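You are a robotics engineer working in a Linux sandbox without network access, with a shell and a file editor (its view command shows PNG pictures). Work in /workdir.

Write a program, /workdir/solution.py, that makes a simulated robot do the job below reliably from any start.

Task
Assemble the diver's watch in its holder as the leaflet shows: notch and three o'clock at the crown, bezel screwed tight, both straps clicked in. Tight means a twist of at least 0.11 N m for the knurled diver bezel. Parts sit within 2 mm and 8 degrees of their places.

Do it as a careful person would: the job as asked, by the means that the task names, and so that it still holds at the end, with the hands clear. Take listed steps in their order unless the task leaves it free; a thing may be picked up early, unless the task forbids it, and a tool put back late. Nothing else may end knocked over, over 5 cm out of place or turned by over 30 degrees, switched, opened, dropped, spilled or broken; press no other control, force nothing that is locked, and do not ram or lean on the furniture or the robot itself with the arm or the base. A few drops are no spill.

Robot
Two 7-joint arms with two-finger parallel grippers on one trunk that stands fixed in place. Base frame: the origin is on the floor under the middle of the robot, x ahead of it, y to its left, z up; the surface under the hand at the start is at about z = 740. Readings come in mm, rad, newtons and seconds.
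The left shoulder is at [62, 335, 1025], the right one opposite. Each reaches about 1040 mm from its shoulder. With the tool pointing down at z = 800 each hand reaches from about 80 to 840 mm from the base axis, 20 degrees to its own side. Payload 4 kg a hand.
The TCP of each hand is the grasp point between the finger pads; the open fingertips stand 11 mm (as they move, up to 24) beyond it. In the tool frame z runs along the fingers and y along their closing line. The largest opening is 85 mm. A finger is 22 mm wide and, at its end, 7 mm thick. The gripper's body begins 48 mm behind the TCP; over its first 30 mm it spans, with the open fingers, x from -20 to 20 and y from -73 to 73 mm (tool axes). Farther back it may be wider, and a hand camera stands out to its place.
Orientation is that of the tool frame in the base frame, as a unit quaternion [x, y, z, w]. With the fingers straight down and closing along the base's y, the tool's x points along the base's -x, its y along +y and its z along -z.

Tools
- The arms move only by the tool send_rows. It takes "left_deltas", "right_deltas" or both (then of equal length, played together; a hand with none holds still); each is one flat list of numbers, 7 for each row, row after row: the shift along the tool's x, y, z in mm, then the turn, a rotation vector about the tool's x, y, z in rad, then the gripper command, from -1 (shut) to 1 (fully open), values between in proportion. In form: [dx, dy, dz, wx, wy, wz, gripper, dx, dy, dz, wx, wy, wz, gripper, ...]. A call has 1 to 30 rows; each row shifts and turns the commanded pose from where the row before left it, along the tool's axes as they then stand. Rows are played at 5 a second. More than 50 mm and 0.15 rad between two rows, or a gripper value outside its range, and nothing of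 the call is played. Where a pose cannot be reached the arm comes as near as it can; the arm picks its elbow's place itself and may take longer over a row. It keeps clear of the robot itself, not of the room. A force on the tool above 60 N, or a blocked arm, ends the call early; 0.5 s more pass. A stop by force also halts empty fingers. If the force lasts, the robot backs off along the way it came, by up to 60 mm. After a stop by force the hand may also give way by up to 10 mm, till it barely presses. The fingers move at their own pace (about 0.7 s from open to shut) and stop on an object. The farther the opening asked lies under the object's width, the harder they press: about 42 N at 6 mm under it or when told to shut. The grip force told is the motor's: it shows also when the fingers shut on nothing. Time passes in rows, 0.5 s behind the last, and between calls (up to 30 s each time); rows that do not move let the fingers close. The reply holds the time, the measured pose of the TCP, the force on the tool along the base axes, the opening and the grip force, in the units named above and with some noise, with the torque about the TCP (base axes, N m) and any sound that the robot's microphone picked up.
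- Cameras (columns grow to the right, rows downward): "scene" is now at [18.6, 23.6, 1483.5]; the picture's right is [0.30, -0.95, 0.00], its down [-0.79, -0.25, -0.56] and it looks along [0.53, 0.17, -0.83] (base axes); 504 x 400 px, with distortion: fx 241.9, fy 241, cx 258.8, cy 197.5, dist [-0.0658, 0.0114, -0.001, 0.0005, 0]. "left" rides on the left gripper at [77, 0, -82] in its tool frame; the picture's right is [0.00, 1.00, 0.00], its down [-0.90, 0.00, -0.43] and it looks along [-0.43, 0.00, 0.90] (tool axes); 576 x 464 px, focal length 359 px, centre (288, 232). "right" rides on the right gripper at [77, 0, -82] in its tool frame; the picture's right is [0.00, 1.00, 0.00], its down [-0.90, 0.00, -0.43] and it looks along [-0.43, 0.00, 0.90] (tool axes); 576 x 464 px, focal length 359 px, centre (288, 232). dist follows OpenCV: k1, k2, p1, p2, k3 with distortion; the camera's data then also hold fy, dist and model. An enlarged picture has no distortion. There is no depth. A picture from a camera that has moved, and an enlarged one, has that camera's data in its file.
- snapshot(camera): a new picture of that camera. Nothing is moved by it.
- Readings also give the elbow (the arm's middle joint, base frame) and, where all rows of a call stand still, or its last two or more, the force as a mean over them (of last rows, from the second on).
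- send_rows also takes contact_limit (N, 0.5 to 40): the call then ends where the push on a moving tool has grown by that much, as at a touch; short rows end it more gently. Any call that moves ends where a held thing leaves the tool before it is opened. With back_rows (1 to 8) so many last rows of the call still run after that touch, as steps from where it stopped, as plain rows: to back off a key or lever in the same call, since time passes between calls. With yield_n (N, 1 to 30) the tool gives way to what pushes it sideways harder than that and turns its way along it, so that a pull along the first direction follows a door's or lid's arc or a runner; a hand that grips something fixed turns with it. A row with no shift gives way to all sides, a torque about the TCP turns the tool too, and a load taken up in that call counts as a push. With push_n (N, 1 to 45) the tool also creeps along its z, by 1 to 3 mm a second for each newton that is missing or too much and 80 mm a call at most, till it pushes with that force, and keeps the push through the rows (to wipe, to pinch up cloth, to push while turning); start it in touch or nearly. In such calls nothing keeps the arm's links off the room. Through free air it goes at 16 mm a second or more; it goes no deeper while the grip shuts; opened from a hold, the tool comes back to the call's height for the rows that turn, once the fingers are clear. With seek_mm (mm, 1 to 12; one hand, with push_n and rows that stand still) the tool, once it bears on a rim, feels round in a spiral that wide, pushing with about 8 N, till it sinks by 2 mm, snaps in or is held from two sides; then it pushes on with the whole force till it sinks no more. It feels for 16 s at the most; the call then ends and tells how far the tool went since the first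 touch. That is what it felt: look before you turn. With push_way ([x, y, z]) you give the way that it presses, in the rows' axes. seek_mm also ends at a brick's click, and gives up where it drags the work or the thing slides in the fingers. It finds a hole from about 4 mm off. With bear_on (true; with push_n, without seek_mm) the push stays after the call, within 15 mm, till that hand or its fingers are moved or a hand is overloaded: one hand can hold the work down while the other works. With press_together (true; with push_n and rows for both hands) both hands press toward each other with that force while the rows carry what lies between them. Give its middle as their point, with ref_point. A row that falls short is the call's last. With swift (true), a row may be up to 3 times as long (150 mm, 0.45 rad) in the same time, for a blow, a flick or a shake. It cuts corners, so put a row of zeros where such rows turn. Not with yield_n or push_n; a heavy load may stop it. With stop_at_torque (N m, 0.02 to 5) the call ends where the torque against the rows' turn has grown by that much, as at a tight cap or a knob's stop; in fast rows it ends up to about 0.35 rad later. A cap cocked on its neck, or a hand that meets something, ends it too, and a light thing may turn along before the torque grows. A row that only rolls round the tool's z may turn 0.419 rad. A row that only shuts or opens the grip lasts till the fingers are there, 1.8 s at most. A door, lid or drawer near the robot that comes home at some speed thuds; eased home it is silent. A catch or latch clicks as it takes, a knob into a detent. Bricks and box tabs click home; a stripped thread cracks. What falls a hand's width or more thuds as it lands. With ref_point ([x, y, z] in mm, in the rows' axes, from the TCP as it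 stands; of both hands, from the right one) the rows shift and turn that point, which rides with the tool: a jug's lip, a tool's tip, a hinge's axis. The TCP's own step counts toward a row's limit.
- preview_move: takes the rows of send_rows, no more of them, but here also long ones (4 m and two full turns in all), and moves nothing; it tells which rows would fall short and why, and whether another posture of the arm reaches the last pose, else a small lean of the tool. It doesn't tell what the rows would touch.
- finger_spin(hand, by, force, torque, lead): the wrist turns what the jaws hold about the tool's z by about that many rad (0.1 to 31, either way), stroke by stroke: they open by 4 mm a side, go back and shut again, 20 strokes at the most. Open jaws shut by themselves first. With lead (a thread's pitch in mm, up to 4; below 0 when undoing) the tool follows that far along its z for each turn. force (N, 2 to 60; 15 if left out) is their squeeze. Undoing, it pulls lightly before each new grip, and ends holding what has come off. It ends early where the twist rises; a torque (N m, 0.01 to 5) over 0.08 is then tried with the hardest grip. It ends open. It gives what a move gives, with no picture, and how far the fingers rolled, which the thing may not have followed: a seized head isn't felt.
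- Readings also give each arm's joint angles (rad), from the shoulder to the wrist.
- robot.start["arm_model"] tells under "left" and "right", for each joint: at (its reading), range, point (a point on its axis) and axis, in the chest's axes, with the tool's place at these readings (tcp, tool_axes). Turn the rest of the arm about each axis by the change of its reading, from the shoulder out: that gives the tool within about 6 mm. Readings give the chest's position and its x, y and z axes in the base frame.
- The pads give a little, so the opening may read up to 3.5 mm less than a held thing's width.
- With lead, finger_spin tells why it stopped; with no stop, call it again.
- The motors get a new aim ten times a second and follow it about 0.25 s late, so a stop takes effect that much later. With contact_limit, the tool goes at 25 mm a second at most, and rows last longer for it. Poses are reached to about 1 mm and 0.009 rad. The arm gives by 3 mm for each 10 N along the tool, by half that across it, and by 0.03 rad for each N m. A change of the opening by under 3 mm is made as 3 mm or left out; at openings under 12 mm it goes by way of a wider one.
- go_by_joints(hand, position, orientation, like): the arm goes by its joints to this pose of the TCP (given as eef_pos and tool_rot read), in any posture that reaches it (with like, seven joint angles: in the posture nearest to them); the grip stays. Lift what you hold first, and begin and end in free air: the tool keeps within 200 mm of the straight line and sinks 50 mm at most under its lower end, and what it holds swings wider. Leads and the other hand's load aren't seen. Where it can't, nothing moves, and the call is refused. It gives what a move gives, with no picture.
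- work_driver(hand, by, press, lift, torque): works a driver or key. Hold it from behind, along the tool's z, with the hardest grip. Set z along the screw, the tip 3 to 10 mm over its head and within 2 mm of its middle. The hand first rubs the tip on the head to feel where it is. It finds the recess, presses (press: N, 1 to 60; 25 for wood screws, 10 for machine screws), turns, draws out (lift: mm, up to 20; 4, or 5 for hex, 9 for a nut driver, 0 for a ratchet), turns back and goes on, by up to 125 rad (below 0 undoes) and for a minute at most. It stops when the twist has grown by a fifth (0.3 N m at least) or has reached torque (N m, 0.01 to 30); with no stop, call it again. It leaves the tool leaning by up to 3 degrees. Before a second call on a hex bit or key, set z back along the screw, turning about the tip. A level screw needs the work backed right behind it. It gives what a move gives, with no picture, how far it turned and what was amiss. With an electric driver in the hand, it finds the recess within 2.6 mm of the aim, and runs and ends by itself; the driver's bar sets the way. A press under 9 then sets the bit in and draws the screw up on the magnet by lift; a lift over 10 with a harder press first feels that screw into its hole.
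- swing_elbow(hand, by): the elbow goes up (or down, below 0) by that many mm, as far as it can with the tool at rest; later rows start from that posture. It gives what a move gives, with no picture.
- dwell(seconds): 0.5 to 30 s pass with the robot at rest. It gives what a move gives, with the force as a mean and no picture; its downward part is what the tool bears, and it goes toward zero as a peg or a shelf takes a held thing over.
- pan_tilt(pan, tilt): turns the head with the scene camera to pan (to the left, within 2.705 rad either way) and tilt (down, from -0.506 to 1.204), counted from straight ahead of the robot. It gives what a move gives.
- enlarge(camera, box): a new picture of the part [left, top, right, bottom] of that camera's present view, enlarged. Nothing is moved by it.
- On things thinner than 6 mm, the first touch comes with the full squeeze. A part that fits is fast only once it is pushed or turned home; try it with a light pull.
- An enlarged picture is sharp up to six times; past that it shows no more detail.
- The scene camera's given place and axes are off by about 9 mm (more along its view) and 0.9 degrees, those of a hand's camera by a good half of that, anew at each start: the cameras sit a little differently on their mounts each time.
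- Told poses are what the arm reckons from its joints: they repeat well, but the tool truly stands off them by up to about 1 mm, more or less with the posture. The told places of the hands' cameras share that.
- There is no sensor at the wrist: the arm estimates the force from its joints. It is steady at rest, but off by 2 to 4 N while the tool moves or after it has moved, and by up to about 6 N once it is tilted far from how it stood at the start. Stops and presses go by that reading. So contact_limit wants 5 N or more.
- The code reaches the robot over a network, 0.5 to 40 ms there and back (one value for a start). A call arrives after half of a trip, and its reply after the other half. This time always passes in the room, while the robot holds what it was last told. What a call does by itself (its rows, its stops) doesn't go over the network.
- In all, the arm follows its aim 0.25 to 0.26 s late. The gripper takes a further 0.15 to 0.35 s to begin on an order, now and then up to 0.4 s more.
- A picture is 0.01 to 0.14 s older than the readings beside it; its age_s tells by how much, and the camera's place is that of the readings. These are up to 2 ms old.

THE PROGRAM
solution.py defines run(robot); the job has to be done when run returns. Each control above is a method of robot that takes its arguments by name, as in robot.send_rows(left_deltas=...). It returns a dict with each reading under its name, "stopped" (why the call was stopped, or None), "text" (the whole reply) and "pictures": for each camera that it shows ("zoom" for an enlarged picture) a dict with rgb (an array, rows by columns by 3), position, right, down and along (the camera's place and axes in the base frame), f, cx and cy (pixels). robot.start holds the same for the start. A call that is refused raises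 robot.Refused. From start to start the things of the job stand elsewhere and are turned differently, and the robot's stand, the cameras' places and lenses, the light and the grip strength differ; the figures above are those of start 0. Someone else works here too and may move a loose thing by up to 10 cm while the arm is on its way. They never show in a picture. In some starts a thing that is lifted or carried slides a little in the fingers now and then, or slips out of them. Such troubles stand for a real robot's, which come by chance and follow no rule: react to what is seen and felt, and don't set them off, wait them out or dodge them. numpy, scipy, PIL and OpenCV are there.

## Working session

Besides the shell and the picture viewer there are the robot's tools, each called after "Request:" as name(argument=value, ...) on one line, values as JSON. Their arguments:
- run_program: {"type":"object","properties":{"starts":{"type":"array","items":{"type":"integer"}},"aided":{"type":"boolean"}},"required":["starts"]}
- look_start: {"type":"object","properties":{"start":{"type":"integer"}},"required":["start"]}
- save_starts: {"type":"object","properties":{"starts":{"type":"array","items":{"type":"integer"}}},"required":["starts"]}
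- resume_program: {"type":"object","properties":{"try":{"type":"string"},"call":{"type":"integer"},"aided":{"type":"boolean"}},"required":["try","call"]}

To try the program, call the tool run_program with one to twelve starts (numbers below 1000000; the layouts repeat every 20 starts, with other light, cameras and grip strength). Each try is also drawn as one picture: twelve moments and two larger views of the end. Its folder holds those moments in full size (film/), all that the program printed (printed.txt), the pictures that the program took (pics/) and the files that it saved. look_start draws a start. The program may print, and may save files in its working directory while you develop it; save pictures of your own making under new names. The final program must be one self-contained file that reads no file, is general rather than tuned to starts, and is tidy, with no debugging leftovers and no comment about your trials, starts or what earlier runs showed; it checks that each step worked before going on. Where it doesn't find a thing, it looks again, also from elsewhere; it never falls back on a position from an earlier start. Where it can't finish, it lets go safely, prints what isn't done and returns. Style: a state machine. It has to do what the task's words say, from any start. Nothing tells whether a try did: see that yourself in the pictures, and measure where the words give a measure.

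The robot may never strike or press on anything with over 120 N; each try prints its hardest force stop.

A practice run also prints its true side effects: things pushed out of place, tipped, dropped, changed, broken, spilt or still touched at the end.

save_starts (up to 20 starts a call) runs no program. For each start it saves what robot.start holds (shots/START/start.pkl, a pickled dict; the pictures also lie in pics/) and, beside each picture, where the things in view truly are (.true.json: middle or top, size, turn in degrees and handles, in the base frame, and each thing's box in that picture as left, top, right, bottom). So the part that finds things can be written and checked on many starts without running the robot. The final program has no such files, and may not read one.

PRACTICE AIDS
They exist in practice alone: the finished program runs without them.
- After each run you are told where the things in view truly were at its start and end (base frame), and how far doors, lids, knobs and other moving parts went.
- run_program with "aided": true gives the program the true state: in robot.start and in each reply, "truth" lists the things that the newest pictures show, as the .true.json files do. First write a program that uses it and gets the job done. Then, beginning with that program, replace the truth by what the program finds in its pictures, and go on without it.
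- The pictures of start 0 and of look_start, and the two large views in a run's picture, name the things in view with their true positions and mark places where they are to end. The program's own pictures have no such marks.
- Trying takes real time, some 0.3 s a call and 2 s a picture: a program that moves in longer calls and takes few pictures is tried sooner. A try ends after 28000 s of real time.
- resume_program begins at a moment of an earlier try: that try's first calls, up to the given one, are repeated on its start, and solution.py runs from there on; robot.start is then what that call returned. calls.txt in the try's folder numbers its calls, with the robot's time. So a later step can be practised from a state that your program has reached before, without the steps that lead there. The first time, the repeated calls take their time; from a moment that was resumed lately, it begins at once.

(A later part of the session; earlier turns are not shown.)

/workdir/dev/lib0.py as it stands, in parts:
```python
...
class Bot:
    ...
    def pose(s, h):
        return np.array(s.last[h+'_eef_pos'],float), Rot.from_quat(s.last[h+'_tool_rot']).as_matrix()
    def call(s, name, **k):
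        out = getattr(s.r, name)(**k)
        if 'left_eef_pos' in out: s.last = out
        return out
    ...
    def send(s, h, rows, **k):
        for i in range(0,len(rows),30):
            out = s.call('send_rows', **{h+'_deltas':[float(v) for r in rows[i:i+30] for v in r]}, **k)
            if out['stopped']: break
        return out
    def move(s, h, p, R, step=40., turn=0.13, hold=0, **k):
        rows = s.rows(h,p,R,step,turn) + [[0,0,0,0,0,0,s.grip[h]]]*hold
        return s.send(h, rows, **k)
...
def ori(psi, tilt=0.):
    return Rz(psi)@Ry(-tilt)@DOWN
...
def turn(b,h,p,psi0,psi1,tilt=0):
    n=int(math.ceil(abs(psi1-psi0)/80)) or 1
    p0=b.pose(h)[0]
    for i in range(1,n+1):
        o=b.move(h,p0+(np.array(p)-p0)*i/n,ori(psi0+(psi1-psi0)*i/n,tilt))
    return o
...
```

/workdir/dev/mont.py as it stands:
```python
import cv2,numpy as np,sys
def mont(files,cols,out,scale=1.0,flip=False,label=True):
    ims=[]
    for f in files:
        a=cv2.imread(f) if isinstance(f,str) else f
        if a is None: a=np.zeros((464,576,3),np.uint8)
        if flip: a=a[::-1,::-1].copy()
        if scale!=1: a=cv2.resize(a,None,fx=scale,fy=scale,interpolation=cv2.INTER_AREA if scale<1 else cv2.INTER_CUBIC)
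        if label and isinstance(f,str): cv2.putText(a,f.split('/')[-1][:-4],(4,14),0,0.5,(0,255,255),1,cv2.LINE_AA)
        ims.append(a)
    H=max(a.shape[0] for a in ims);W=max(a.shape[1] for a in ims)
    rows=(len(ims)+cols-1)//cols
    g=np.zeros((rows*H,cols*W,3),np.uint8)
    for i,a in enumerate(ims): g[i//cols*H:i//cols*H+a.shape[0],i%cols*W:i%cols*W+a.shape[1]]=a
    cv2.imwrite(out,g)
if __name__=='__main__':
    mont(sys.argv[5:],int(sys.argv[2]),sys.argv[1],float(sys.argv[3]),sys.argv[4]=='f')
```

```bash
cd /workdir; cat runs/007_start0/printed.txt
```

```text
   err [0.4 0.1 0. ] [-5.6  3.  -0.6]
   err [-0.6  0.8 -0.8] [ 1.6 -2.3 -0.6]
   err [ 0.1 -0.5 -0.1] [-0.3 -2.  -0.6]
   err [-0.4  0.4  0. ] [ 0.   0.  -0.6]
   err [0.28 0.3  0.7 ] [ 1.6 -2.3  7.3]
   err [-0.32 -0.2  -0.2 ] [ 0.1 12.2 -2.6]
   err [ 0.68 -0.1  -0.3 ] [ 2.  -0.3 -0.6]
   err [-0.32 -0.   -0.4 ] [-5.3 -7.2 -2.6]
   err [ 0.1 -0.3  0.2] [-5.7 -0.  -2.8]
   err [0.1 0.8 0.6] [-2.8 -0.  -2.8]
   err [ 0.3 -0.3 -0.4] [ 5.7 -2.8  7.1]
   err [ 0.2 -0.3 -0.2] [-1.4  7.1 -1.4]
   err [-0.3  0.1  0.2] [-4.2 -4.2 -0. ]
   err [-0.1 -0.3  0. ] [-2.8 -0.  -0. ]
   err [-0.5  0.6 -0.7] [-2.8 -0.  -0. ]
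   err [ 0.1 -0.2  0.8] [ 8.5  5.7 -0. ]
   err [ 0.  -0.2  0.4] [ 0. -6. -0.]
   err [-0.7 -0.1 -0.5] [ 4.  4. -0.]
   err [0.4 0.2 0.4] [ 4.  4. -0.]
   err [0.3 0.  0.2] [-8. -2. -0.]
   err [-0.2  0.2 -0.4] [ 6.  2. -0.]
   err [-0.7 -0.4  0.6] [-6. -4. -0.]
   err [-0.1  0.2 -0.5] [4. 4. 2.]
   err [-0.3  0.3  0.3] [ 4.  4. -0.]
   err [ 0.3 -0.6 -0.5] [-5.7 -2.8  5.7]
   err [0.6 0.9 0.1] [ 7.1  4.2 -2.8]
   err [-0.4 -0.5  0.5] [-4.2 -4.2 -2.8]
   err [ 0.3  0.1 -0.6] [-4.2 -1.4  5.7]
   err [-0.3 -0.1 -0.2] [-4.2 -4.2 -5.7]
   err [-0.1  0.5  0.8] [-0.   5.7  2.8]
   err [ 0.  -1.  -0.3] [-1.4 -4.2  5.7]
   err [-0.1  0.3  0.1] [-0.   5.7 -2.8]
w85 218.5 [575.4, 95.5, 829.0] [0.709, -0.705, 0.0, -0.002] F [0.6, -0.3, 0.6] M [0.12, 0.08, -0.08] w 85.3 0.1 q [0.597, 0.822, 0.312, 1.363, -0.267, 0.997, 1.333] None
w60 221.1 [575.4, 95.6, 829.0] [0.709, -0.705, 0.0, -0.002] F [0.6, -0.3, 0.5] M [0.13, 0.08, -0.09] w 60.3 0.1 q [0.597, 0.822, 0.312, 1.363, -0.267, 0.997, 1.333] None
w46 223.6 [575.4, 95.5, 829.0] [0.709, -0.705, 0.0, -0.002] F [0.6, -0.3, 0.6] M [0.13, 0.08, -0.08] w 46.3 0.2 q [0.597, 0.822, 0.312, 1.363, -0.267, 0.997, 1.333] None
w38 226.0 [575.4, 95.5, 829.0] [0.709, -0.705, 0.0, -0.002] F [0.5, -0.4, 0.6] M [0.14, 0.07, -0.08] w 38.5 0.1 q [0.597, 0.822, 0.312, 1.363, -0.267, 0.997, 1.333] None
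w24 228.5 [575.4, 95.5, 829.0] [0.709, -0.705, 0.0, -0.002] F [0.6, -0.4, 0.5] M [0.15, 0.08, -0.08] w 24.4 0.0 q [0.597, 0.822, 0.312, 1.363, -0.267, 0.997, 1.333] None
w9 231.1 [575.4, 95.5, 829.0] [0.709, -0.705, 0.0, -0.002] F [0.6, -0.3, 0.6] M [0.14, 0.07, -0.08] w 8.8 0.0 q [0.597, 0.822, 0.314, 1.363, -0.267, 0.997, 1.333] None
w0 233.6 [575.4, 95.5, 829.0] [0.709, -0.705, 0.0, -0.002] F [0.6, -0.3, 0.6] M [0.13, 0.07, -0.08] w 0.0 33.8 q [0.597, 0.822, 0.312, 1.363, -0.267, 0.997, 1.333] None
```

```bash
cd /workdir; cat dev/lib0.py > solution.py; cat >> solution.py <<'EOF'
def run(robot):
    np.set_printoptions(suppress=True,precision=2,linewidth=200)
    b = Bot(robot); h='left'
    turn(b,h,[515,172,900],0,-270)
    b.move(h,[515,172,830],ori(-270))
    def rep(tag):
        p,R=b.pose(h); print(tag,p,Rot.from_matrix(R@ori(-270).T).as_rotvec()*1000,b.last[h+'_joint angles'],b.last[h+'_wrist_force'])
    Z=[0,0,0,0,0,0,1]
    rep('0')
    for i in range(8):
        b.send(h,[[0,0,-3,0,0,0,1],[0,0,3,0,0,0,1],Z]); rep('B')
    for i in range(20):
        b.send(h,[[0.1,0,-3,0,0,0,1],[0,0,3,0,0,0,1],Z]); rep('Cx')
    for i in range(20):
        b.send(h,[[0,0.1,-3,0,0,0,1],[0,0,3,0,0,0,1],Z]); rep('Cy')
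    for i in range(20):
        b.send(h,[[0,0,-2.9,0,0,0,1],[0,0,3,0,0,0,1],Z]); rep('Cz')
    for sg in (1,-1):
      for i in range(25):
        b.send(h,[[0.1*sg,0,0,0,0,0,1]]); rep('A%d'%sg)
    q=Rot.from_matrix(ori(-270)).as_quat().tolist()
    for i in range(15):
        o=b.call('go_by_joints',hand=h,position=[515,172+0.1*i,830],orientation=q); rep('J')
    print(o['text'])
    for i in range(15):
        b.send(h,[[0.1,0,0,0,0,0,1]],yield_n=30); rep('Y')
    for i in range(15):
        b.send(h,[[0.1,0,0,0,0,0,1]],contact_limit=20); rep('CL')
EOF
```

```text
(no output)
```

Request:
run_program(starts=[0])

```text
start 0: the program ran to its end; ended at 153 s after 168 calls; force stops 0; side effects: none; picture: runs/008_start0/film.png
truly, at the start (base frame, mm): steel diver case middle [610.0, 238.0, 765.0], turned -101.0 degrees; notched casing ring middle [586.0, 318.0, 761.0], turned -101.0 degrees; blue dial movement middle [518.0, 255.0, 763.0], turned -101.0 degrees; stemmed diver crown middle [607.0, 64.0, 763.0], turned -99.0 degrees; orange dial ring middle [478.0, 338.0, 760.0], turned -101.0 degrees; knurled diver bezel middle [595.0, -12.0, 763.0], turned -99.0 degrees; short diver strap middle [470.0, 81.0, 762.0], turned -99.0 degrees; long diver strap middle [456.0, 10.0, 761.0], turned -99.0 degrees; case parts board middle [530.0, 290.0, 750.0], turned -101.0 degrees; strap parts board middle [507.0, 38.0, 752.0], turned -99.0 degrees; clock battery middle [407.0, -227.0, 761.0], turned -90.0 degrees; blue dial pan middle [570.0, -330.0, 760.0], turned -90.0 degrees; rubber shaft washer middle [407.0, -305.0, 760.0], turned -90.0 degrees; dial rest middle [570.0, -330.0, 746.0], turned -90.0 degrees; leaflet middle [833.0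, 199.0, 873.0], turned -95.0 degrees; washer board middle [407.0, -315.0, 750.0], turned -90.0 degrees
truly, at the end (base frame, mm): steel diver case middle [610.0, 238.0, 765.0], turned -101.0 degrees; notched casing ring middle [586.0, 318.0, 761.0], turned -101.0 degrees; blue dial movement middle [518.0, 255.0, 763.0], turned -101.0 degrees; stemmed diver crown middle [607.0, 64.0, 763.0], turned -99.0 degrees; orange dial ring middle [478.0, 338.0, 760.0], turned -101.0 degrees; knurled diver bezel middle [595.0, -12.0, 763.0], turned -99.0 degrees; short diver strap middle [470.0, 81.0, 762.0], turned -99.0 degrees; long diver strap middle [456.0, 10.0, 761.0], turned -99.0 degrees; case parts board middle [530.0, 290.0, 750.0], turned -101.0 degrees; strap parts board middle [507.0, 38.0, 752.0], turned -99.0 degrees; leaflet middle [833.0, 199.0, 873.0], turned -95.0 degrees; clock battery middle [407.0, -227.0, 761.0], turned -90.0 degrees; blue dial pan middle [570.0, -330.0, 760.0], turned -90.0 degrees; rubber shaft washer middle [407.0, -305.0, 760.0], turned -90.0 degrees; dial rest middle [570.0, -330.0, 746.0], turned -90.0 degrees; washer board middle [407.0, -315.0, 750.0], turned -90.0 degrees
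0.7]
Y [515.2 172.6 830. ] [ 0.   -2.83  2.83] [0.117, 0.686, -0.337, 1.682, 0.293, 0.82, 0.988] [0.8, 1.2, 0.7]
Y [515.2 172.6 830. ] [ 0.   -2.83  2.83] [0.117, 0.686, -0.337, 1.682, 0.293, 0.82, 0.988] [0.8, 1.1, 0.7]
Y [515.2 172.6 830. ] [ 0.   -2.83  2.83] [0.117, 0.686, -0.337, 1.682, 0.293, 0.82, 0.988] [0.8, 1.1, 0.7]
Y [515.2 172.6 830. ] [ 0.   -2.83  2.83] [0.117, 0.686, -0.337, 1.682, 0.293, 0.82, 0.988] [0.8, 1.1, 0.7]
Y [515.2 172.6 830. ] [ 0.   -2.83  2.83] [0.117, 0.686, -0.337, 1.682, 0.293, 0.82, 0.988] [0.8, 1.2, 0.6]
Y [515.2 172.6 830. ] [ 0.   -2.83  2.83] [0.117, 0.686, -0.337, 1.682, 0.293, 0.82, 0.988] [0.8, 1.0, 0.7]
Y [515.2 172.6 830. ] [ 0.   -2.83  2.83] [0.117, 0.686, -0.337, 1.682, 0.293, 0.82, 0.988] [0.9, 1.1, 0.7]
Y [515.2 172.6 830. ] [ 0.   -2.83  2.83] [0.117, 0.686, -0.337, 1.682, 0.293, 0.82, 0.988] [0.8, 1.2, 0.8]
CL [514.5 171.3 829.9] [ 0.   -2.83  2.83] [0.12, 0.686, -0.337, 1.682, 0.293, 0.819, 0.984] [1.1, 1.4, 0.5]
CL [514.6 171.4 830. ] [ 0.   -2.83  2.83] [0.119, 0.684, -0.337, 1.682, 0.291, 0.82, 0.984] [1.1, 1.4, 0.5]
CL [514.6 171.4 830. ] [ 0.   -2.83  2.83] [0.119, 0.686, -0.337, 1.682, 0.291, 0.82, 0.984] [1.1, 1.3, 0.5]
CL [514.6 171.4 830. ] [ 0.   -2.83  2.83] [0.119, 0.686, -0.337, 1.682, 0.291, 0.82, 0.984] [1.1, 1.4, 0.3]
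CL [514.6 171.4 830. ] [ 0.   -2.83  2.83] [0.119, 0.686, -0.337, 1.682, 0.291, 0.82, 0.984] [1.1, 1.4, 0.4]
CL [514.6 171.4 830. ] [ 0.   -2.83  2.83] [0.119, 0.686, -0.337, 1.682, 0.291, 0.82, 0.984] [1.2, 1.3, 0.4]
CL [514.6 171.4 830. ] [ 0.   -2.83  2.83] [0.119, 0.686, -0.337, 1.682, 0.291, 0.82, 0.984] [1.1, 1.3, 0.4]
CL [514.6 171.4 830. ] [ 0.   -2.83  2.83] [0.119, 0.686, -0.337, 1.682, 0.291, 0.82, 0.984] [1.1, 1.4, 0.5]
CL [514.6 171.4 830. ] [ 0.   -2.83  2.83] [0.119, 0.686, -0.337, 1.682, 0.291, 0.82, 0.984] [1.1, 1.3, 0.4]
CL [514.6 171.4 830. ] [ 0.   -2.83  2.83] [0.119, 0.686, -0.337, 1.682, 0.291, 0.82, 0.984] [1.1, 1.4, 0.3]
CL [514.8 170.2 829.9] [ 0.   -2.83  2.83] [0.122, 0.686, -0.337, 1.681, 0.291, 0.82, 0.983] [1.2, 1.2, 0.6]
CL [514.8 170.4 829.8] [ 0.   -2.83  2.83] [0.12, 0.686, -0.337, 1.681, 0.291, 0.82, 0.983] [1.2, 1.2, 0.6]
CL [514.8 170.3 829.9] [ 0.   -2.83  2.83] [0.12, 0.686, -0.337, 1.681, 0.291, 0.82, 0.983] [1.3, 1.2, 0.7]
CL [514.8 170.3 829.9] [ 0.   -2.83  2.83] [0.12, 0.686, -0.337, 1.681, 0.291, 0.82, 0.983] [1.2, 1.1, 0.7]
CL [514.8 170.3 829.9] [ 0.   -2.83  2.83] [0.12, 0.686, -0.337, 1.681, 0.291, 0.82, 0.983] [1.2, 1.2, 0.6]
```

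```bash
cd /workdir; cat runs/008_start0/printed.txt | cut -c1-110
```

```text
0 [514.4 172.8 829.7] [ 0.   -2.83  2.83] [0.178, 0.67, -0.237, 1.686, 0.206, 0.806, 1.061] [1.1, -0.3, 1.4]
B [514.4 172.3 830.5] [ 0.   -2.83  2.83] [0.18, 0.67, -0.237, 1.686, 0.206, 0.806, 1.059] [1.4, -0.9, 1.6]
B [514.3 172.4 830. ] [ 0.   -2.83  2.83] [0.18, 0.67, -0.237, 1.686, 0.206, 0.806, 1.059] [0.4, 0.4, 1.2]
B [514.7 172.2 830.4] [ 0.   -2.83  2.83] [0.18, 0.67, -0.237, 1.686, 0.206, 0.808, 1.059] [0.7, 0.3, 0.8]
B [514.8 172.1 830.3] [ 0.   -2.83  2.83] [0.18, 0.67, -0.237, 1.684, 0.206, 0.806, 1.059] [0.1, -0.2, 0.8]
B [515.  172.9 829.7] [ 0.   -2.83  2.83] [0.178, 0.67, -0.237, 1.686, 0.206, 0.806, 1.061] [1.0, 0.3, 0.0]
B [515.  172.8 830.5] [ 0.   -2.83  2.83] [0.178, 0.67, -0.237, 1.686, 0.206, 0.808, 1.061] [0.2, 1.0, 0.4]
B [515.1 172.7 830.6] [ 0.   -2.83  2.83] [0.178, 0.67, -0.237, 1.684, 0.206, 0.808, 1.059] [0.7, 0.3, 0.5]
B [515.2 172.6 830.5] [ 0.   -2.83  2.83] [0.178, 0.67, -0.239, 1.684, 0.208, 0.808, 1.059] [0.8, -0.3, 1.4]
Cx [515.3 172.5 830.6] [ 0.   -2.83  2.83] [0.178, 0.67, -0.239, 1.684, 0.208, 0.808, 1.059] [0.4, -0.3, 0.7]
Cx [514.5 171.9 829.8] [ 0.   -2.83  2.83] [0.18, 0.67, -0.239, 1.686, 0.208, 0.806, 1.058] [0.8, 0.1, -0.1]
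Cx [514.3 172.  830.2] [ 0.   -2.83  2.83] [0.178, 0.668, -0.239, 1.686, 0.208, 0.806, 1.058] [0.9, -0.5, 0.5]
Cx [514.5 172.2 830.1] [ 0.   -2.83  2.83] [0.178, 0.67, -0.239, 1.686, 0.208, 0.806, 1.058] [0.5, -0.2, 0.0]
Cx [514.9 171.8 829.9] [ 0.   -2.83  2.83] [0.18, 0.67, -0.239, 1.684, 0.208, 0.806, 1.058] [0.0, 0.3, 1.8]
Cx [514.9 171.8 829.9] [ 0.   -2.83  2.83] [0.178, 0.67, -0.239, 1.684, 0.208, 0.806, 1.058] [-0.3, -0.3, 1.9]
Cx [514.9 171.7 830. ] [ 0.   -2.83  2.83] [0.178, 0.67, -0.239, 1.684, 0.208, 0.808, 1.058] [-0.2, -1.0, 1.6]
Cx [515.2 171.7 830.3] [ 0.   -2.83  2.83] [0.178, 0.67, -0.239, 1.684, 0.208, 0.808, 1.058] [0.2, -1.2, 1.1]
Cx [514.9 171.7 829.8] [ 0.   -2.83  2.83] [0.178, 0.672, -0.239, 1.684, 0.209, 0.806, 1.056] [1.0, -1.1, 1.1]
Cx [514.9 171.6 830.3] [ 0.   -2.83  2.83] [0.178, 0.67, -0.241, 1.684, 0.209, 0.808, 1.056] [-0.3, -1.2, -0.4
Cx [515.2 171.2 830. ] [ 0.   -2.83  2.83] [0.18, 0.672, -0.241, 1.682, 0.209, 0.808, 1.056] [1.1, -0.8, 0.4]
Cx [515.2 171.2 830.1] [ 0.   -2.83  2.83] [0.18, 0.672, -0.241, 1.682, 0.209, 0.808, 1.056] [0.6, -0.6, -0.4]
Cx [514.5 170.8 830.6] [ 0.   -2.83  2.83] [0.18, 0.67, -0.241, 1.684, 0.209, 0.808, 1.054] [0.5, 0.1, 0.1]
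Cx [514.5 171.  829.9] [ 0.   -2.83  2.83] [0.18, 0.672, -0.241, 1.686, 0.209, 0.806, 1.054] [0.6, -1.3, 0.9]
Cx [514.9 170.9 830.3] [ 0.   -2.83  2.83] [0.18, 0.672, -0.241, 1.684, 0.209, 0.808, 1.054] [0.0, -1.0, 0.1]
Cx [515.  170.9 830.4] [ 0.   -2.83  2.83] [0.18, 0.672, -0.241, 1.682, 0.209, 0.808, 1.054] [0.7, 0.2, 0.5]
Cx [515.  170.6 830.2] [ 0.   -2.83  2.83] [0.18, 0.672, -0.243, 1.682, 0.209, 0.808, 1.054] [1.2, -0.6, 0.2]
Cx [515.  170.6 830.3] [ 0.   -2.83  2.83] [0.18, 0.672, -0.243, 1.682, 0.209, 0.81, 1.054] [0.9, -0.3, 0.2]
Cx [515.1 170.6 830.4] [ 0.   -2.83  2.83] [0.18, 0.672, -0.243, 1.682, 0.211, 0.81, 1.054] [1.3, -0.1, 0.6]
Cx [514.3 170.  830.1] [ 0.   -2.83  2.83] [0.182, 0.672, -0.243, 1.684, 0.211, 0.808, 1.052] [0.8, -0.4, 0.5]
Cy [514.2 170.1 830.5] [ 0.   -2.83  2.83] [0.18, 0.67, -0.243, 1.684, 0.211, 0.808, 1.052] [0.7, -0.7, -0.1]
Cy [514.6 170.1 830.2] [ 0.   -2.83  2.83] [0.18, 0.672, -0.243, 1.682, 0.211, 0.808, 1.052] [1.0, -0.9, 0.3]
Cy [514.7 170.2 829.9] [ 0.   -2.83  2.83] [0.18, 0.672, -0.243, 1.682, 0.211, 0.808, 1.052] [0.6, -0.9, 0.2]
Cy [514.5 170.4 830.7] [ 0.   -2.83  2.83] [0.18, 0.67, -0.244, 1.684, 0.211, 0.81, 1.052] [0.3, -0.4, 1.0]
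Cy [514.4 170.5 830.3] [ 0.   -2.83  2.83] [0.18, 0.672, -0.244, 1.684, 0.211, 0.808, 1.051] [0.9, 0.7, 1.9]
Cy [514.6 170.4 830.6] [ 0.   -2.83  2.83] [0.18, 0.672, -0.244, 1.684, 0.211, 0.808, 1.051] [0.3, -0.1, 0.5]
Cy [513.8 170.  830. ] [ 0.   -2.83  2.83] [0.18, 0.67, -0.244, 1.686, 0.211, 0.806, 1.049] [0.1, 0.0, 0.5]
Cy [513.8 170.  830.1] [ 0.   -2.83  2.83] [0.18, 0.67, -0.244, 1.686, 0.213, 0.808, 1.049] [0.5, 0.4, 0.8]
Cy [514.  169.9 830.3] [ 0.   -2.83  2.83] [0.18, 0.67, -0.244, 1.686, 0.213, 0.808, 1.049] [-0.5, 0.1, 0.8]
Cy [513.8 170.1 829.7] [ 0.   -2.83  2.83] [0.18, 0.672, -0.244, 1.686, 0.213, 0.806, 1.049] [-0.6, -0.5, 0.4]
Cy [513.8 170.1 829.9] [ 0.   -2.83  2.83] [0.18, 0.67, -0.244, 1.686, 0.213, 0.806, 1.049] [-0.6, -0.6, 0.1]
Cy [513.9 170.1 830.1] [ 0.   -2.83  2.83] [0.18, 0.67, -0.244, 1.686, 0.213, 0.808, 1.049] [-0.3, 0.3, -0.1]
Cy [513.8 170.2 829.7] [ 0.   -2.83  2.83] [0.18, 0.672, -0.244, 1.686, 0.213, 0.806, 1.049] [-0.3, -0.3, -0.5
Cy [513.6 170.3 829.9] [ 0.   -2.83  2.83] [0.178, 0.67, -0.246, 1.688, 0.213, 0.806, 1.049] [0.8, -0.8, 0.0]
Cy [513.4 170.4 829.9] [ 0.   -2.83  2.83] [0.178, 0.67, -0.246, 1.688, 0.213, 0.806, 1.049] [1.4, -0.8, 0.1]
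Cy [513.4 170.3 829.8] [ 0.   -2.83  2.83] [0.178, 0.67, -0.246, 1.688, 0.215, 0.806, 1.049] [0.5, 0.1, 0.7]
Cy [513.1 170.5 829.7] [ 0.   -2.83  2.83] [0.178, 0.67, -0.246, 1.689, 0.215, 0.805, 1.047] [0.4, -0.9, 0.2]
Cy [513.  170.5 830.2] [ 0.   -2.83  2.83] [0.178, 0.67, -0.246, 1.689, 0.215, 0.806, 1.047] [0.1, -0.1, 1.0]
Cy [513.1 170.7 830.5] [ 0.   -2.83  2.83] [0.178, 0.668, -0.248, 1.689, 0.215, 0.806, 1.047] [0.2, -1.1, 0.0]
Cy [512.9 170.7 829.9] [ 0.   -2.83  2.83] [0.178, 0.67, -0.246, 1.689, 0.215, 0.805, 1.047] [0.9, -1.0, 1.0]
Cz [512.9 170.6 829.8] [ 0.   -2.83  2.83] [0.178, 0.67, -0.248, 1.689, 0.215, 0.805, 1.047] [0.9, 0.1, 0.4]
Cz [512.9 170.6 829.8] [ 0.   -2.83  2.83] [0.178, 0.67, -0.248, 1.689, 0.215, 0.805, 1.047] [0.8, -0.3, 0.4]
Cz [512.9 170.7 829.9] [ 0.   -2.83  2.83] [0.176, 0.67, -0.248, 1.689, 0.215, 0.805, 1.047] [0.4, -0.6, 0.7]
Cz [513.1 170.6 830.1] [ 0.   -2.83  2.83] [0.176, 0.67, -0.248, 1.689, 0.215, 0.805, 1.047] [1.0, -0.5, 0.1]
Cz [513.3 170.5 829.9] [ 0.   -2.83  2.83] [0.176, 0.67, -0.248, 1.689, 0.216, 0.805, 1.047] [0.4, -1.1, 0.1]
Cz [512.5 170.1 829.1] [ 0.   -2.83  2.83] [0.178, 0.67, -0.248, 1.691, 0.216, 0.803, 1.045] [0.4, 0.1, 0.7]
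Cz [513.3 170.5 829.6] [ 0.   -2.83  2.83] [0.176, 0.672, -0.248, 1.689, 0.216, 0.805, 1.045] [0.4, 0.3, 0.1]
Cz [513.1 170.6 829.1] [ 0.   -2.83  2.83] [0.176, 0.672, -0.248, 1.689, 0.216, 0.803, 1.045] [1.1, -0.4, 0.2]
Cz [513.  170.7 829.1] [ 0.   -2.83  2.83] [0.176, 0.672, -0.248, 1.691, 0.216, 0.803, 1.045] [0.5, -0.1, 0.4]
Cz [512.9 170.7 829.1] [ 0.   -2.83  2.83] [0.176, 0.672, -0.248, 1.691, 0.216, 0.803, 1.045] [0.9, -0.3, 0.8]
Cz [512.9 170.7 829.3] [ 0.   -2.83  2.83] [0.176, 0.672, -0.25, 1.691, 0.216, 0.803, 1.045] [0.6, -0.5, 0.2]
Cz [513.  170.6 829.3] [ 0.   -2.83  2.83] [0.176, 0.672, -0.25, 1.691, 0.218, 0.803, 1.045] [0.0, -1.0, 0.2]
Cz [513.1 170.6 829.1] [ 0.   -2.83  2.83] [0.176, 0.672, -0.25, 1.689, 0.218, 0.803, 1.045] [0.4, 0.1, 0.1]
Cz [513.1 170.6 829.1] [ 0.   -2.83  2.83] [0.176, 0.672, -0.25, 1.689, 0.218, 0.803, 1.044] [1.0, -0.1, 0.5]
Cz [513.2 170.5 829. ] [ 0.   -2.83  2.83] [0.176, 0.672, -0.25, 1.689, 0.218, 0.803, 1.044] [0.9, 0.0, 0.6]
Cz [513.1 170.5 829. ] [ 0.   -2.83  2.83] [0.176, 0.672, -0.25, 1.689, 0.218, 0.803, 1.044] [1.3, -0.5, 0.7]
Cz [513.1 170.5 829. ] [ 0.   -2.83  2.83] [0.176, 0.672, -0.25, 1.689, 0.218, 0.803, 1.044] [1.4, -0.2, 0.8]
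Cz [512.7 170.7 828.7] [ 0.   -2.83  2.83] [0.176, 0.672, -0.25, 1.693, 0.218, 0.801, 1.044] [1.9, -0.7, 0.5]
Cz [513.1 170.6 828.6] [ 0.   -2.83  2.83] [0.176, 0.674, -0.25, 1.691, 0.218, 0.801, 1.044] [1.6, -0.7, 0.8]
Cz [513.  170.5 828.4] [ 0.   -2.83  2.83] [0.176, 0.674, -0.25, 1.691, 0.22, 0.801, 1.044] [0.6, 0.2, -0.6]
A1 [513.  170.5 828.5] [ 0.   -2.83  2.83] [0.176, 0.674, -0.25, 1.691, 0.22, 0.801, 1.044] [0.6, 0.2, -0.5]
A1 [513.  170.4 828.5] [ 0.   -2.83  2.83] [0.176, 0.674, -0.25, 1.691, 0.22, 0.801, 1.044] [0.5, 0.2, -0.6]
A1 [513.  170.4 828.5] [ 0.   -2.83  2.83] [0.176, 0.674, -0.25, 1.691, 0.22, 0.801, 1.044] [0.6, 0.2, -0.6]
A1 [513.  170.4 828.5] [ 0.   -2.83  2.83] [0.176, 0.674, -0.25, 1.691, 0.22, 0.801, 1.044] [0.6, 0.2, -0.6]
A1 [513.  170.4 828.5] [ 0.   -2.83  2.83] [0.176, 0.674, -0.25, 1.691, 0.22, 0.801, 1.044] [0.6, 0.2, -0.5]
A1 [513.  170.5 828.5] [ 0.   -2.83  2.83] [0.176, 0.674, -0.25, 1.691, 0.22, 0.801, 1.044] [0.5, 0.2, -0.5]
A1 [513.5 169.5 828.6] [ 0.   -2.83  2.83] [0.178, 0.674, -0.25, 1.688, 0.22, 0.803, 1.042] [0.0, 0.8, -0.9]
A1 [513.4 169.6 828.4] [ 0.   -2.83  2.83] [0.178, 0.674, -0.25, 1.689, 0.22, 0.803, 1.042] [0.1, 0.7, -0.9]
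A1 [513.5 169.6 828.5] [ 0.   -2.83  2.83] [0.178, 0.674, -0.25, 1.689, 0.22, 0.803, 1.042] [0.1, 0.8, -1.0]
A1 [513.5 169.6 828.5] [ 0.   -2.83  2.83] [0.178, 0.674, -0.25, 1.689, 0.22, 0.803, 1.042] [0.2, 0.7, -1.0]
A1 [513.5 169.6 828.5] [ 0.   -2.83  2.83] [0.178, 0.674, -0.25, 1.689, 0.22, 0.803, 1.042] [0.2, 0.7, -1.0]
A1 [513.5 169.6 828.5] [ 0.   -2.83  2.83] [0.178, 0.674, -0.25, 1.689, 0.22, 0.803, 1.042] [0.2, 0.8, -1.0]
A1 [513.5 169.6 828.5] [ 0.   -2.83  2.83] [0.178, 0.674, -0.25, 1.689, 0.22, 0.803, 1.042] [0.2, 0.8, -1.1]
A1 [513.5 169.6 828.5] [ 0.   -2.83  2.83] [0.178, 0.674, -0.25, 1.689, 0.22, 0.803, 1.042] [0.1, 0.8, -1.0]
A1 [513.5 169.6 828.5] [ 0.   -2.83  2.83] [0.178, 0.674, -0.25, 1.689, 0.22, 0.803, 1.042] [0.2, 0.8, -1.0]
A1 [513.5 169.6 828.5] [ 0.   -2.83  2.83] [0.178, 0.674, -0.25, 1.689, 0.22, 0.803, 1.042] [0.0, 0.8, -1.0]
A1 [512.5 168.3 828.3] [ 0.   -2.83  2.83] [0.182, 0.674, -0.25, 1.689, 0.22, 0.803, 1.038] [0.2, 0.8, -0.9]
A1 [512.6 168.4 828.4] [ 0.   -2.83  2.83] [0.18, 0.674, -0.25, 1.689, 0.22, 0.803, 1.038] [0.2, 0.9, -1.0]
A1 [512.6 168.4 828.4] [ 0.   -2.83  2.83] [0.18, 0.674, -0.25, 1.689, 0.22, 0.803, 1.038] [0.2, 0.9, -0.9]
A1 [512.6 168.4 828.4] [ 0.   -2.83  2.83] [0.18, 0.674, -0.25, 1.689, 0.22, 0.803, 1.038] [0.2, 1.0, -0.9]
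A1 [512.6 168.4 828.4] [ 0.   -2.83  2.83] [0.18, 0.674, -0.25, 1.689, 0.22, 0.803, 1.038] [0.3, 0.9, -1.0]
A1 [512.6 168.4 828.4] [ 0.   -2.83  2.83] [0.18, 0.674, -0.25, 1.689, 0.22, 0.803, 1.038] [0.2, 0.9, -0.8]
A1 [512.6 168.4 828.4] [ 0.   -2.83  2.83] [0.18, 0.674, -0.25, 1.689, 0.22, 0.803, 1.038] [0.2, 0.9, -0.8]
A1 [512.6 168.4 828.4] [ 0.   -2.83  2.83] [0.18, 0.674, -0.25, 1.689, 0.22, 0.803, 1.038] [0.2, 0.9, -0.9]
A1 [512.6 168.4 828.4] [ 0.   -2.83  2.83] [0.18, 0.674, -0.25, 1.689, 0.22, 0.803, 1.038] [0.3, 0.9, -0.8]
A-1 [512.6 168.4 828.4] [ 0.   -2.83  2.83] [0.18, 0.674, -0.25, 1.689, 0.22, 0.803, 1.038] [0.3, 0.9, -0.9]
A-1 [512.6 168.4 828.4] [ 0.   -2.83  2.83] [0.18, 0.674, -0.25, 1.689, 0.22, 0.803, 1.038] [0.2, 0.9, -0.8]
A-1 [512.6 168.4 828.4] [ 0.   -2.83  2.83] [0.18, 0.674, -0.25, 1.689, 0.22, 0.803, 1.038] [0.3, 0.9, -0.8]
A-1 [512.6 168.4 828.4] [ 0.   -2.83  2.83] [0.18, 0.674, -0.25, 1.689, 0.22, 0.803, 1.038] [0.1, 0.9, -0.9]
A-1 [512.6 168.4 828.4] [ 0.   -2.83  2.83] [0.18, 0.674, -0.25, 1.689, 0.22, 0.803, 1.038] [0.3, 1.0, -0.9]
A-1 [512.6 168.4 828.4] [ 0.   -2.83  2.83] [0.18, 0.674, -0.25, 1.689, 0.22, 0.803, 1.038] [0.3, 0.9, -0.8]
A-1 [512.6 168.4 828.4] [ 0.   -2.83  2.83] [0.18, 0.674, -0.25, 1.689, 0.22, 0.803, 1.038] [0.2, 0.8, -0.9]
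A-1 [512.6 168.4 828.4] [ 0.   -2.83  2.83] [0.18, 0.674, -0.25, 1.689, 0.22, 0.803, 1.038] [0.2, 1.0, -0.9]
A-1 [512.6 168.4 828.4] [ 0.   -2.83  2.83] [0.18, 0.674, -0.25, 1.689, 0.22, 0.803, 1.038] [0.1, 1.0, -0.9]
A-1 [512.6 168.4 828.4] [ 0.   -2.83  2.83] [0.18, 0.674, -0.25, 1.689, 0.22, 0.803, 1.038] [0.2, 1.0, -1.0]
A-1 [512.6 168.4 828.4] [ 0.   -2.83  2.83] [0.18, 0.674, -0.25, 1.689, 0.22, 0.803, 1.038] [0.2, 0.8, -0.9]
A-1 [512.4 169.4 828.5] [ 0.   -2.83  2.83] [0.178, 0.672, -0.25, 1.691, 0.22, 0.801, 1.04] [0.5, -0.5, -0.4]
A-1 [512.4 169.4 828.5] [ 0.   -2.83  2.83] [0.178, 0.672, -0.25, 1.691, 0.22, 0.801, 1.04] [0.5, -0.4, -0.4]
A-1 [512.4 169.3 828.5] [ 0.   -2.83  2.83] [0.178, 0.672, -0.25, 1.691, 0.22, 0.801, 1.04] [0.4, -0.4, -0.5]
A-1 [513.3 169.6 828.4] [ 0.   -2.83  2.83] [0.178, 0.674, -0.25, 1.689, 0.22, 0.803, 1.042] [0.2, -1.1, -0.6]
A-1 [513.2 169.6 828.2] [ 0.   -2.83  2.83] [0.178, 0.674, -0.25, 1.689, 0.22, 0.803, 1.042] [0.0, -1.2, -0.7]
A-1 [513.2 169.6 828.3] [ 0.   -2.83  2.83] [0.178, 0.674, -0.25, 1.689, 0.22, 0.803, 1.042] [0.1, -1.1, -0.6]
A-1 [513.2 169.6 828.3] [ 0.   -2.83  2.83] [0.178, 0.674, -0.25, 1.689, 0.22, 0.803, 1.042] [0.1, -1.1, -0.6]
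A-1 [513.2 169.6 828.3] [ 0.   -2.83  2.83] [0.178, 0.674, -0.25, 1.689, 0.22, 0.803, 1.042] [0.1, -1.1, -0.7]
A-1 [513.2 169.6 828.3] [ 0.   -2.83  2.83] [0.178, 0.674, -0.25, 1.689, 0.22, 0.803, 1.042] [0.2, -1.1, -0.6]
A-1 [513.2 169.6 828.3] [ 0.   -2.83  2.83] [0.178, 0.674, -0.25, 1.689, 0.22, 0.803, 1.042] [0.1, -1.2, -0.6]
A-1 [512.8 170.5 828.1] [ 0.   -2.83  2.83] [0.176, 0.674, -0.25, 1.691, 0.22, 0.801, 1.044] [0.6, -0.8, -1.0]
A-1 [512.9 170.  828.3] [ 0.   -2.83  2.83] [0.176, 0.674, -0.25, 1.689, 0.22, 0.801, 1.042] [0.7, -0.9, -0.9]
A-1 [512.8 170.  828.2] [ 0.   -2.83  2.83] [0.176, 0.674, -0.25, 1.691, 0.22, 0.801, 1.042] [0.7, -1.1, -0.8]
A-1 [512.9 170.  828.2] [ 0.   -2.83  2.83] [0.176, 0.674, -0.25, 1.691, 0.22, 0.801, 1.042] [0.7, -0.9, -0.9]
J [514.6 172.1 829.6] [ 0.   -5.66  2.83] [0.171, 0.672, -0.251, 1.686, 0.218, 0.806, 1.049] [-0.2, -0.5, -0.5
J [514.7 172.1 829.7] [ 0.   -2.83  2.83] [0.171, 0.674, -0.251, 1.686, 0.218, 0.806, 1.049] [-0.1, -0.5, -0.6
J [514.6 172.1 829.6] [ 0.   -2.83  2.83] [0.171, 0.674, -0.251, 1.686, 0.218, 0.806, 1.049] [-0.1, -0.3, -0.5
J [514.6 172.1 829.7] [ 0.   -2.83  2.83] [0.171, 0.674, -0.251, 1.686, 0.218, 0.806, 1.049] [-0.2, -0.4, -0.6
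J [515.5 172.6 830.1] [ 0.   -5.66  2.83] [0.148, 0.677, -0.284, 1.684, 0.248, 0.812, 1.025] [0.0, -0.6, 0.0]
J [515.3 172.5 830.1] [ 0.   -2.83  2.83] [0.148, 0.677, -0.284, 1.684, 0.248, 0.812, 1.025] [0.0, -0.5, 0.1]
J [515.3 172.5 830.1] [ 0.   -2.83  2.83] [0.148, 0.677, -0.284, 1.684, 0.248, 0.812, 1.026] [-0.2, -0.5, 0.1]
J [515.3 172.5 830.1] [ 0.   -2.83  2.83] [0.148, 0.677, -0.284, 1.684, 0.248, 0.812, 1.026] [-0.1, -0.7, 0.0]
J [515.4 172.4 830.1] [ 0.   -2.83  2.83] [0.133, 0.681, -0.309, 1.682, 0.269, 0.817, 1.007] [0.5, 0.1, -0.2]
J [515.3 172.5 830. ] [ 0.   -2.83  2.83] [0.133, 0.681, -0.309, 1.682, 0.269, 0.817, 1.007] [0.4, 0.0, -0.2]
J [515.4 172.4 830.1] [ 0.   -2.83  2.83] [0.133, 0.681, -0.309, 1.682, 0.269, 0.817, 1.007] [0.5, 0.0, -0.1]
J [515.4 172.5 830.1] [ 0.   -2.83  2.83] [0.133, 0.681, -0.309, 1.682, 0.269, 0.817, 1.007] [0.4, 0.1, -0.1]
J [515.4 172.4 830.1] [ 0.   -2.83  2.83] [0.133, 0.681, -0.309, 1.682, 0.269, 0.817, 1.007] [0.4, 0.1, -0.2]
J [514.7 173.5 829.7] [ 0.   -2.83  2.83] [0.113, 0.684, -0.337, 1.684, 0.293, 0.819, 0.988] [1.4, 0.5, 0.6]
J [514.9 173.5 829.8] [ 0.   -2.83  2.83] [0.115, 0.684, -0.337, 1.684, 0.293, 0.819, 0.988] [1.4, 0.4, 0.4]
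time_s: 132.2
left_eef_pos: [514.9, 173.5, 829.8]
left_tool_rot: [0.708, -0.706, 0.001, -0.001]
left_wrist_force: [1.4, 0.4, 0.4]
left_moment: [-0.06, 0.25, -0.04]
left_width: 85.3
left_grip_force: 0.1
left_joint angles: [0.115, 0.684, -0.337, 1.684, 0.293, 0.819, 0.988]
left_elbow: [323.0, 305.1, 1352.1]
right_eef_pos: [535.0, -92.5, 1023.3]
right_tool_rot: [0.0, 1.0, 0.0, 0.001]
right_wrist_force: [-0.5, 0.0, -0.7]
right_moment: [0.02, -0.1, -0.01]
right_width: 85.3
right_grip_force: 0.1
right_joint angles: [0.173, 0.613, -0.559, 1.166, 0.314, 1.442, 2.456]
right_elbow: [297.0, -295.1, 1371.0]
chest position: [0.0, -0.0, 1024.8]
chest axes: [[1.0, 0.0, 0.0], [0.0, 1.0, 0.0], [0.0, 0.0, 1.0]]
head pan, tilt: [0.307, 0.977]
Y [514.9 173.5 829.9] [ 0.   -2.83  2.83] [0.115, 0.684, -0.337, 1.684, 0.293, 0.819, 0.988] [1.5, 0.3, 0.4]
Y [514.9 173.5 829.9] [ 0.   -2.83  2.83] [0.115, 0.684, -0.337, 1.684, 0.293, 0.819, 0.988] [1.4, 0.4, 0.5]
Y [514.9 173.5 829.9] [ 0.   -2.83  2.83] [0.115, 0.684, -0.337, 1.684, 0.293, 0.819, 0.988] [1.5, 0.4, 0.5]
Y [514.9 173.5 829.9] [ 0.   -2.83  2.83] [0.115, 0.684, -0.337, 1.684, 0.293, 0.819, 0.988] [1.4, 0.5, 0.6]
Y [515.2 172.5 830. ] [ 0.   -2.83  2.83] [0.117, 0.686, -0.337, 1.682, 0.293, 0.82, 0.988] [0.8, 1.0, 0.7]
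Y [515.1 172.6 829.9] [ 0.   -2.83  2.83] [0.117, 0.686, -0.337, 1.682, 0.293, 0.82, 0.988] [0.8, 1.1, 0.7]
Y [515.2 172.6 830. ] [ 0.   -2.83  2.83] [0.117, 0.686, -0.337, 1.682, 0.293, 0.82, 0.988] [0.8, 1.2, 0.7]
Y [515.2 172.6 830. ] [ 0.   -2.83  2.83] [0.117, 0.686, -0.337, 1.682, 0.293, 0.82, 0.988] [0.8, 1.2, 0.7]
Y [515.2 172.6 830. ] [ 0.   -2.83  2.83] [0.117, 0.686, -0.337, 1.682, 0.293, 0.82, 0.988] [0.8, 1.1, 0.7]
Y [515.2 172.6 830. ] [ 0.   -2.83  2.83] [0.117, 0.686, -0.337, 1.682, 0.293, 0.82, 0.988] [0.8, 1.1, 0.7]
Y [515.2 172.6 830. ] [ 0.   -2.83  2.83] [0.117, 0.686, -0.337, 1.682, 0.293, 0.82, 0.988] [0.8, 1.1, 0.7]
Y [515.2 172.6 830. ] [ 0.   -2.83  2.83] [0.117, 0.686, -0.337, 1.682, 0.293, 0.82, 0.988] [0.8, 1.2, 0.6]
Y [515.2 172.6 830. ] [ 0.   -2.83  2.83] [0.117, 0.686, -0.337, 1.682, 0.293, 0.82, 0.988] [0.8, 1.0, 0.7]
Y [515.2 172.6 830. ] [ 0.   -2.83  2.83] [0.117, 0.686, -0.337, 1.682, 0.293, 0.82, 0.988] [0.9, 1.1, 0.7]
Y [515.2 172.6 830. ] [ 0.   -2.83  2.83] [0.117, 0.686, -0.337, 1.682, 0.293, 0.82, 0.988] [0.8, 1.2, 0.8]
CL [514.5 171.3 829.9] [ 0.   -2.83  2.83] [0.12, 0.686, -0.337, 1.682, 0.293, 0.819, 0.984] [1.1, 1.4, 0.5]
CL [514.6 171.4 830. ] [ 0.   -2.83  2.83] [0.119, 0.684, -0.337, 1.682, 0.291, 0.82, 0.984] [1.1, 1.4, 0.5]
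CL [514.6 171.4 830. ] [ 0.   -2.83  2.83] [0.119, 0.686, -0.337, 1.682, 0.291, 0.82, 0.984] [1.1, 1.3, 0.5]
CL [514.6 171.4 830. ] [ 0.   -2.83  2.83] [0.119, 0.686, -0.337, 1.682, 0.291, 0.82, 0.984] [1.1, 1.4, 0.3]
CL [514.6 171.4 830. ] [ 0.   -2.83  2.83] [0.119, 0.686, -0.337, 1.682, 0.291, 0.82, 0.984] [1.1, 1.4, 0.4]
CL [514.6 171.4 830. ] [ 0.   -2.83  2.83] [0.119, 0.686, -0.337, 1.682, 0.291, 0.82, 0.984] [1.2, 1.3, 0.4]
CL [514.6 171.4 830. ] [ 0.   -2.83  2.83] [0.119, 0.686, -0.337, 1.682, 0.291, 0.82, 0.984] [1.1, 1.3, 0.4]
CL [514.6 171.4 830. ] [ 0.   -2.83  2.83] [0.119, 0.686, -0.337, 1.682, 0.291, 0.82, 0.984] [1.1, 1.4, 0.5]
CL [514.6 171.4 830. ] [ 0.   -2.83  2.83] [0.119, 0.686, -0.337, 1.682, 0.291, 0.82, 0.984] [1.1, 1.3, 0.4]
CL [514.6 171.4 830. ] [ 0.   -2.83  2.83] [0.119, 0.686, -0.337, 1.682, 0.291, 0.82, 0.984] [1.1, 1.4, 0.3]
CL [514.8 170.2 829.9] [ 0.   -2.83  2.83] [0.122, 0.686, -0.337, 1.681, 0.291, 0.82, 0.983] [1.2, 1.2, 0.6]
CL [514.8 170.4 829.8] [ 0.   -2.83  2.83] [0.12, 0.686, -0.337, 1.681, 0.291, 0.82, 0.983] [1.2, 1.2, 0.6]
CL [514.8 170.3 829.9] [ 0.   -2.83  2.83] [0.12, 0.686, -0.337, 1.681, 0.291, 0.82, 0.983] [1.3, 1.2, 0.7]
CL [514.8 170.3 829.9] [ 0.   -2.83  2.83] [0.12, 0.686, -0.337, 1.681, 0.291, 0.82, 0.983] [1.2, 1.1, 0.7]
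CL [514.8 170.3 829.9] [ 0.   -2.83  2.83] [0.12, 0.686, -0.337, 1.681, 0.291, 0.82, 0.983] [1.2, 1.2, 0.6]
```

```bash
cd /workdir; D=runs/007_start0; python3 dev/mont.py pics/v.png 4 0.85 n $D/holz_20_{0,1,2,4}.png $D/holz_270_{0,1,4,5}.png $D/hol_270_{0,1,2,5}.png; python3 dev/mont.py pics/v2.png 4 0.85 n $D/fing_{85,38,9,0}.png $D/fingz_{85,38,9,0}.png;  python3 dev/mont.py pics/v3.png 4 0.85 n $D/{case,ring,mov,oring,crys,crown,bezel,short,long}_270.png $D/{case,short,long}_180.png
```

```text
(no output)
```

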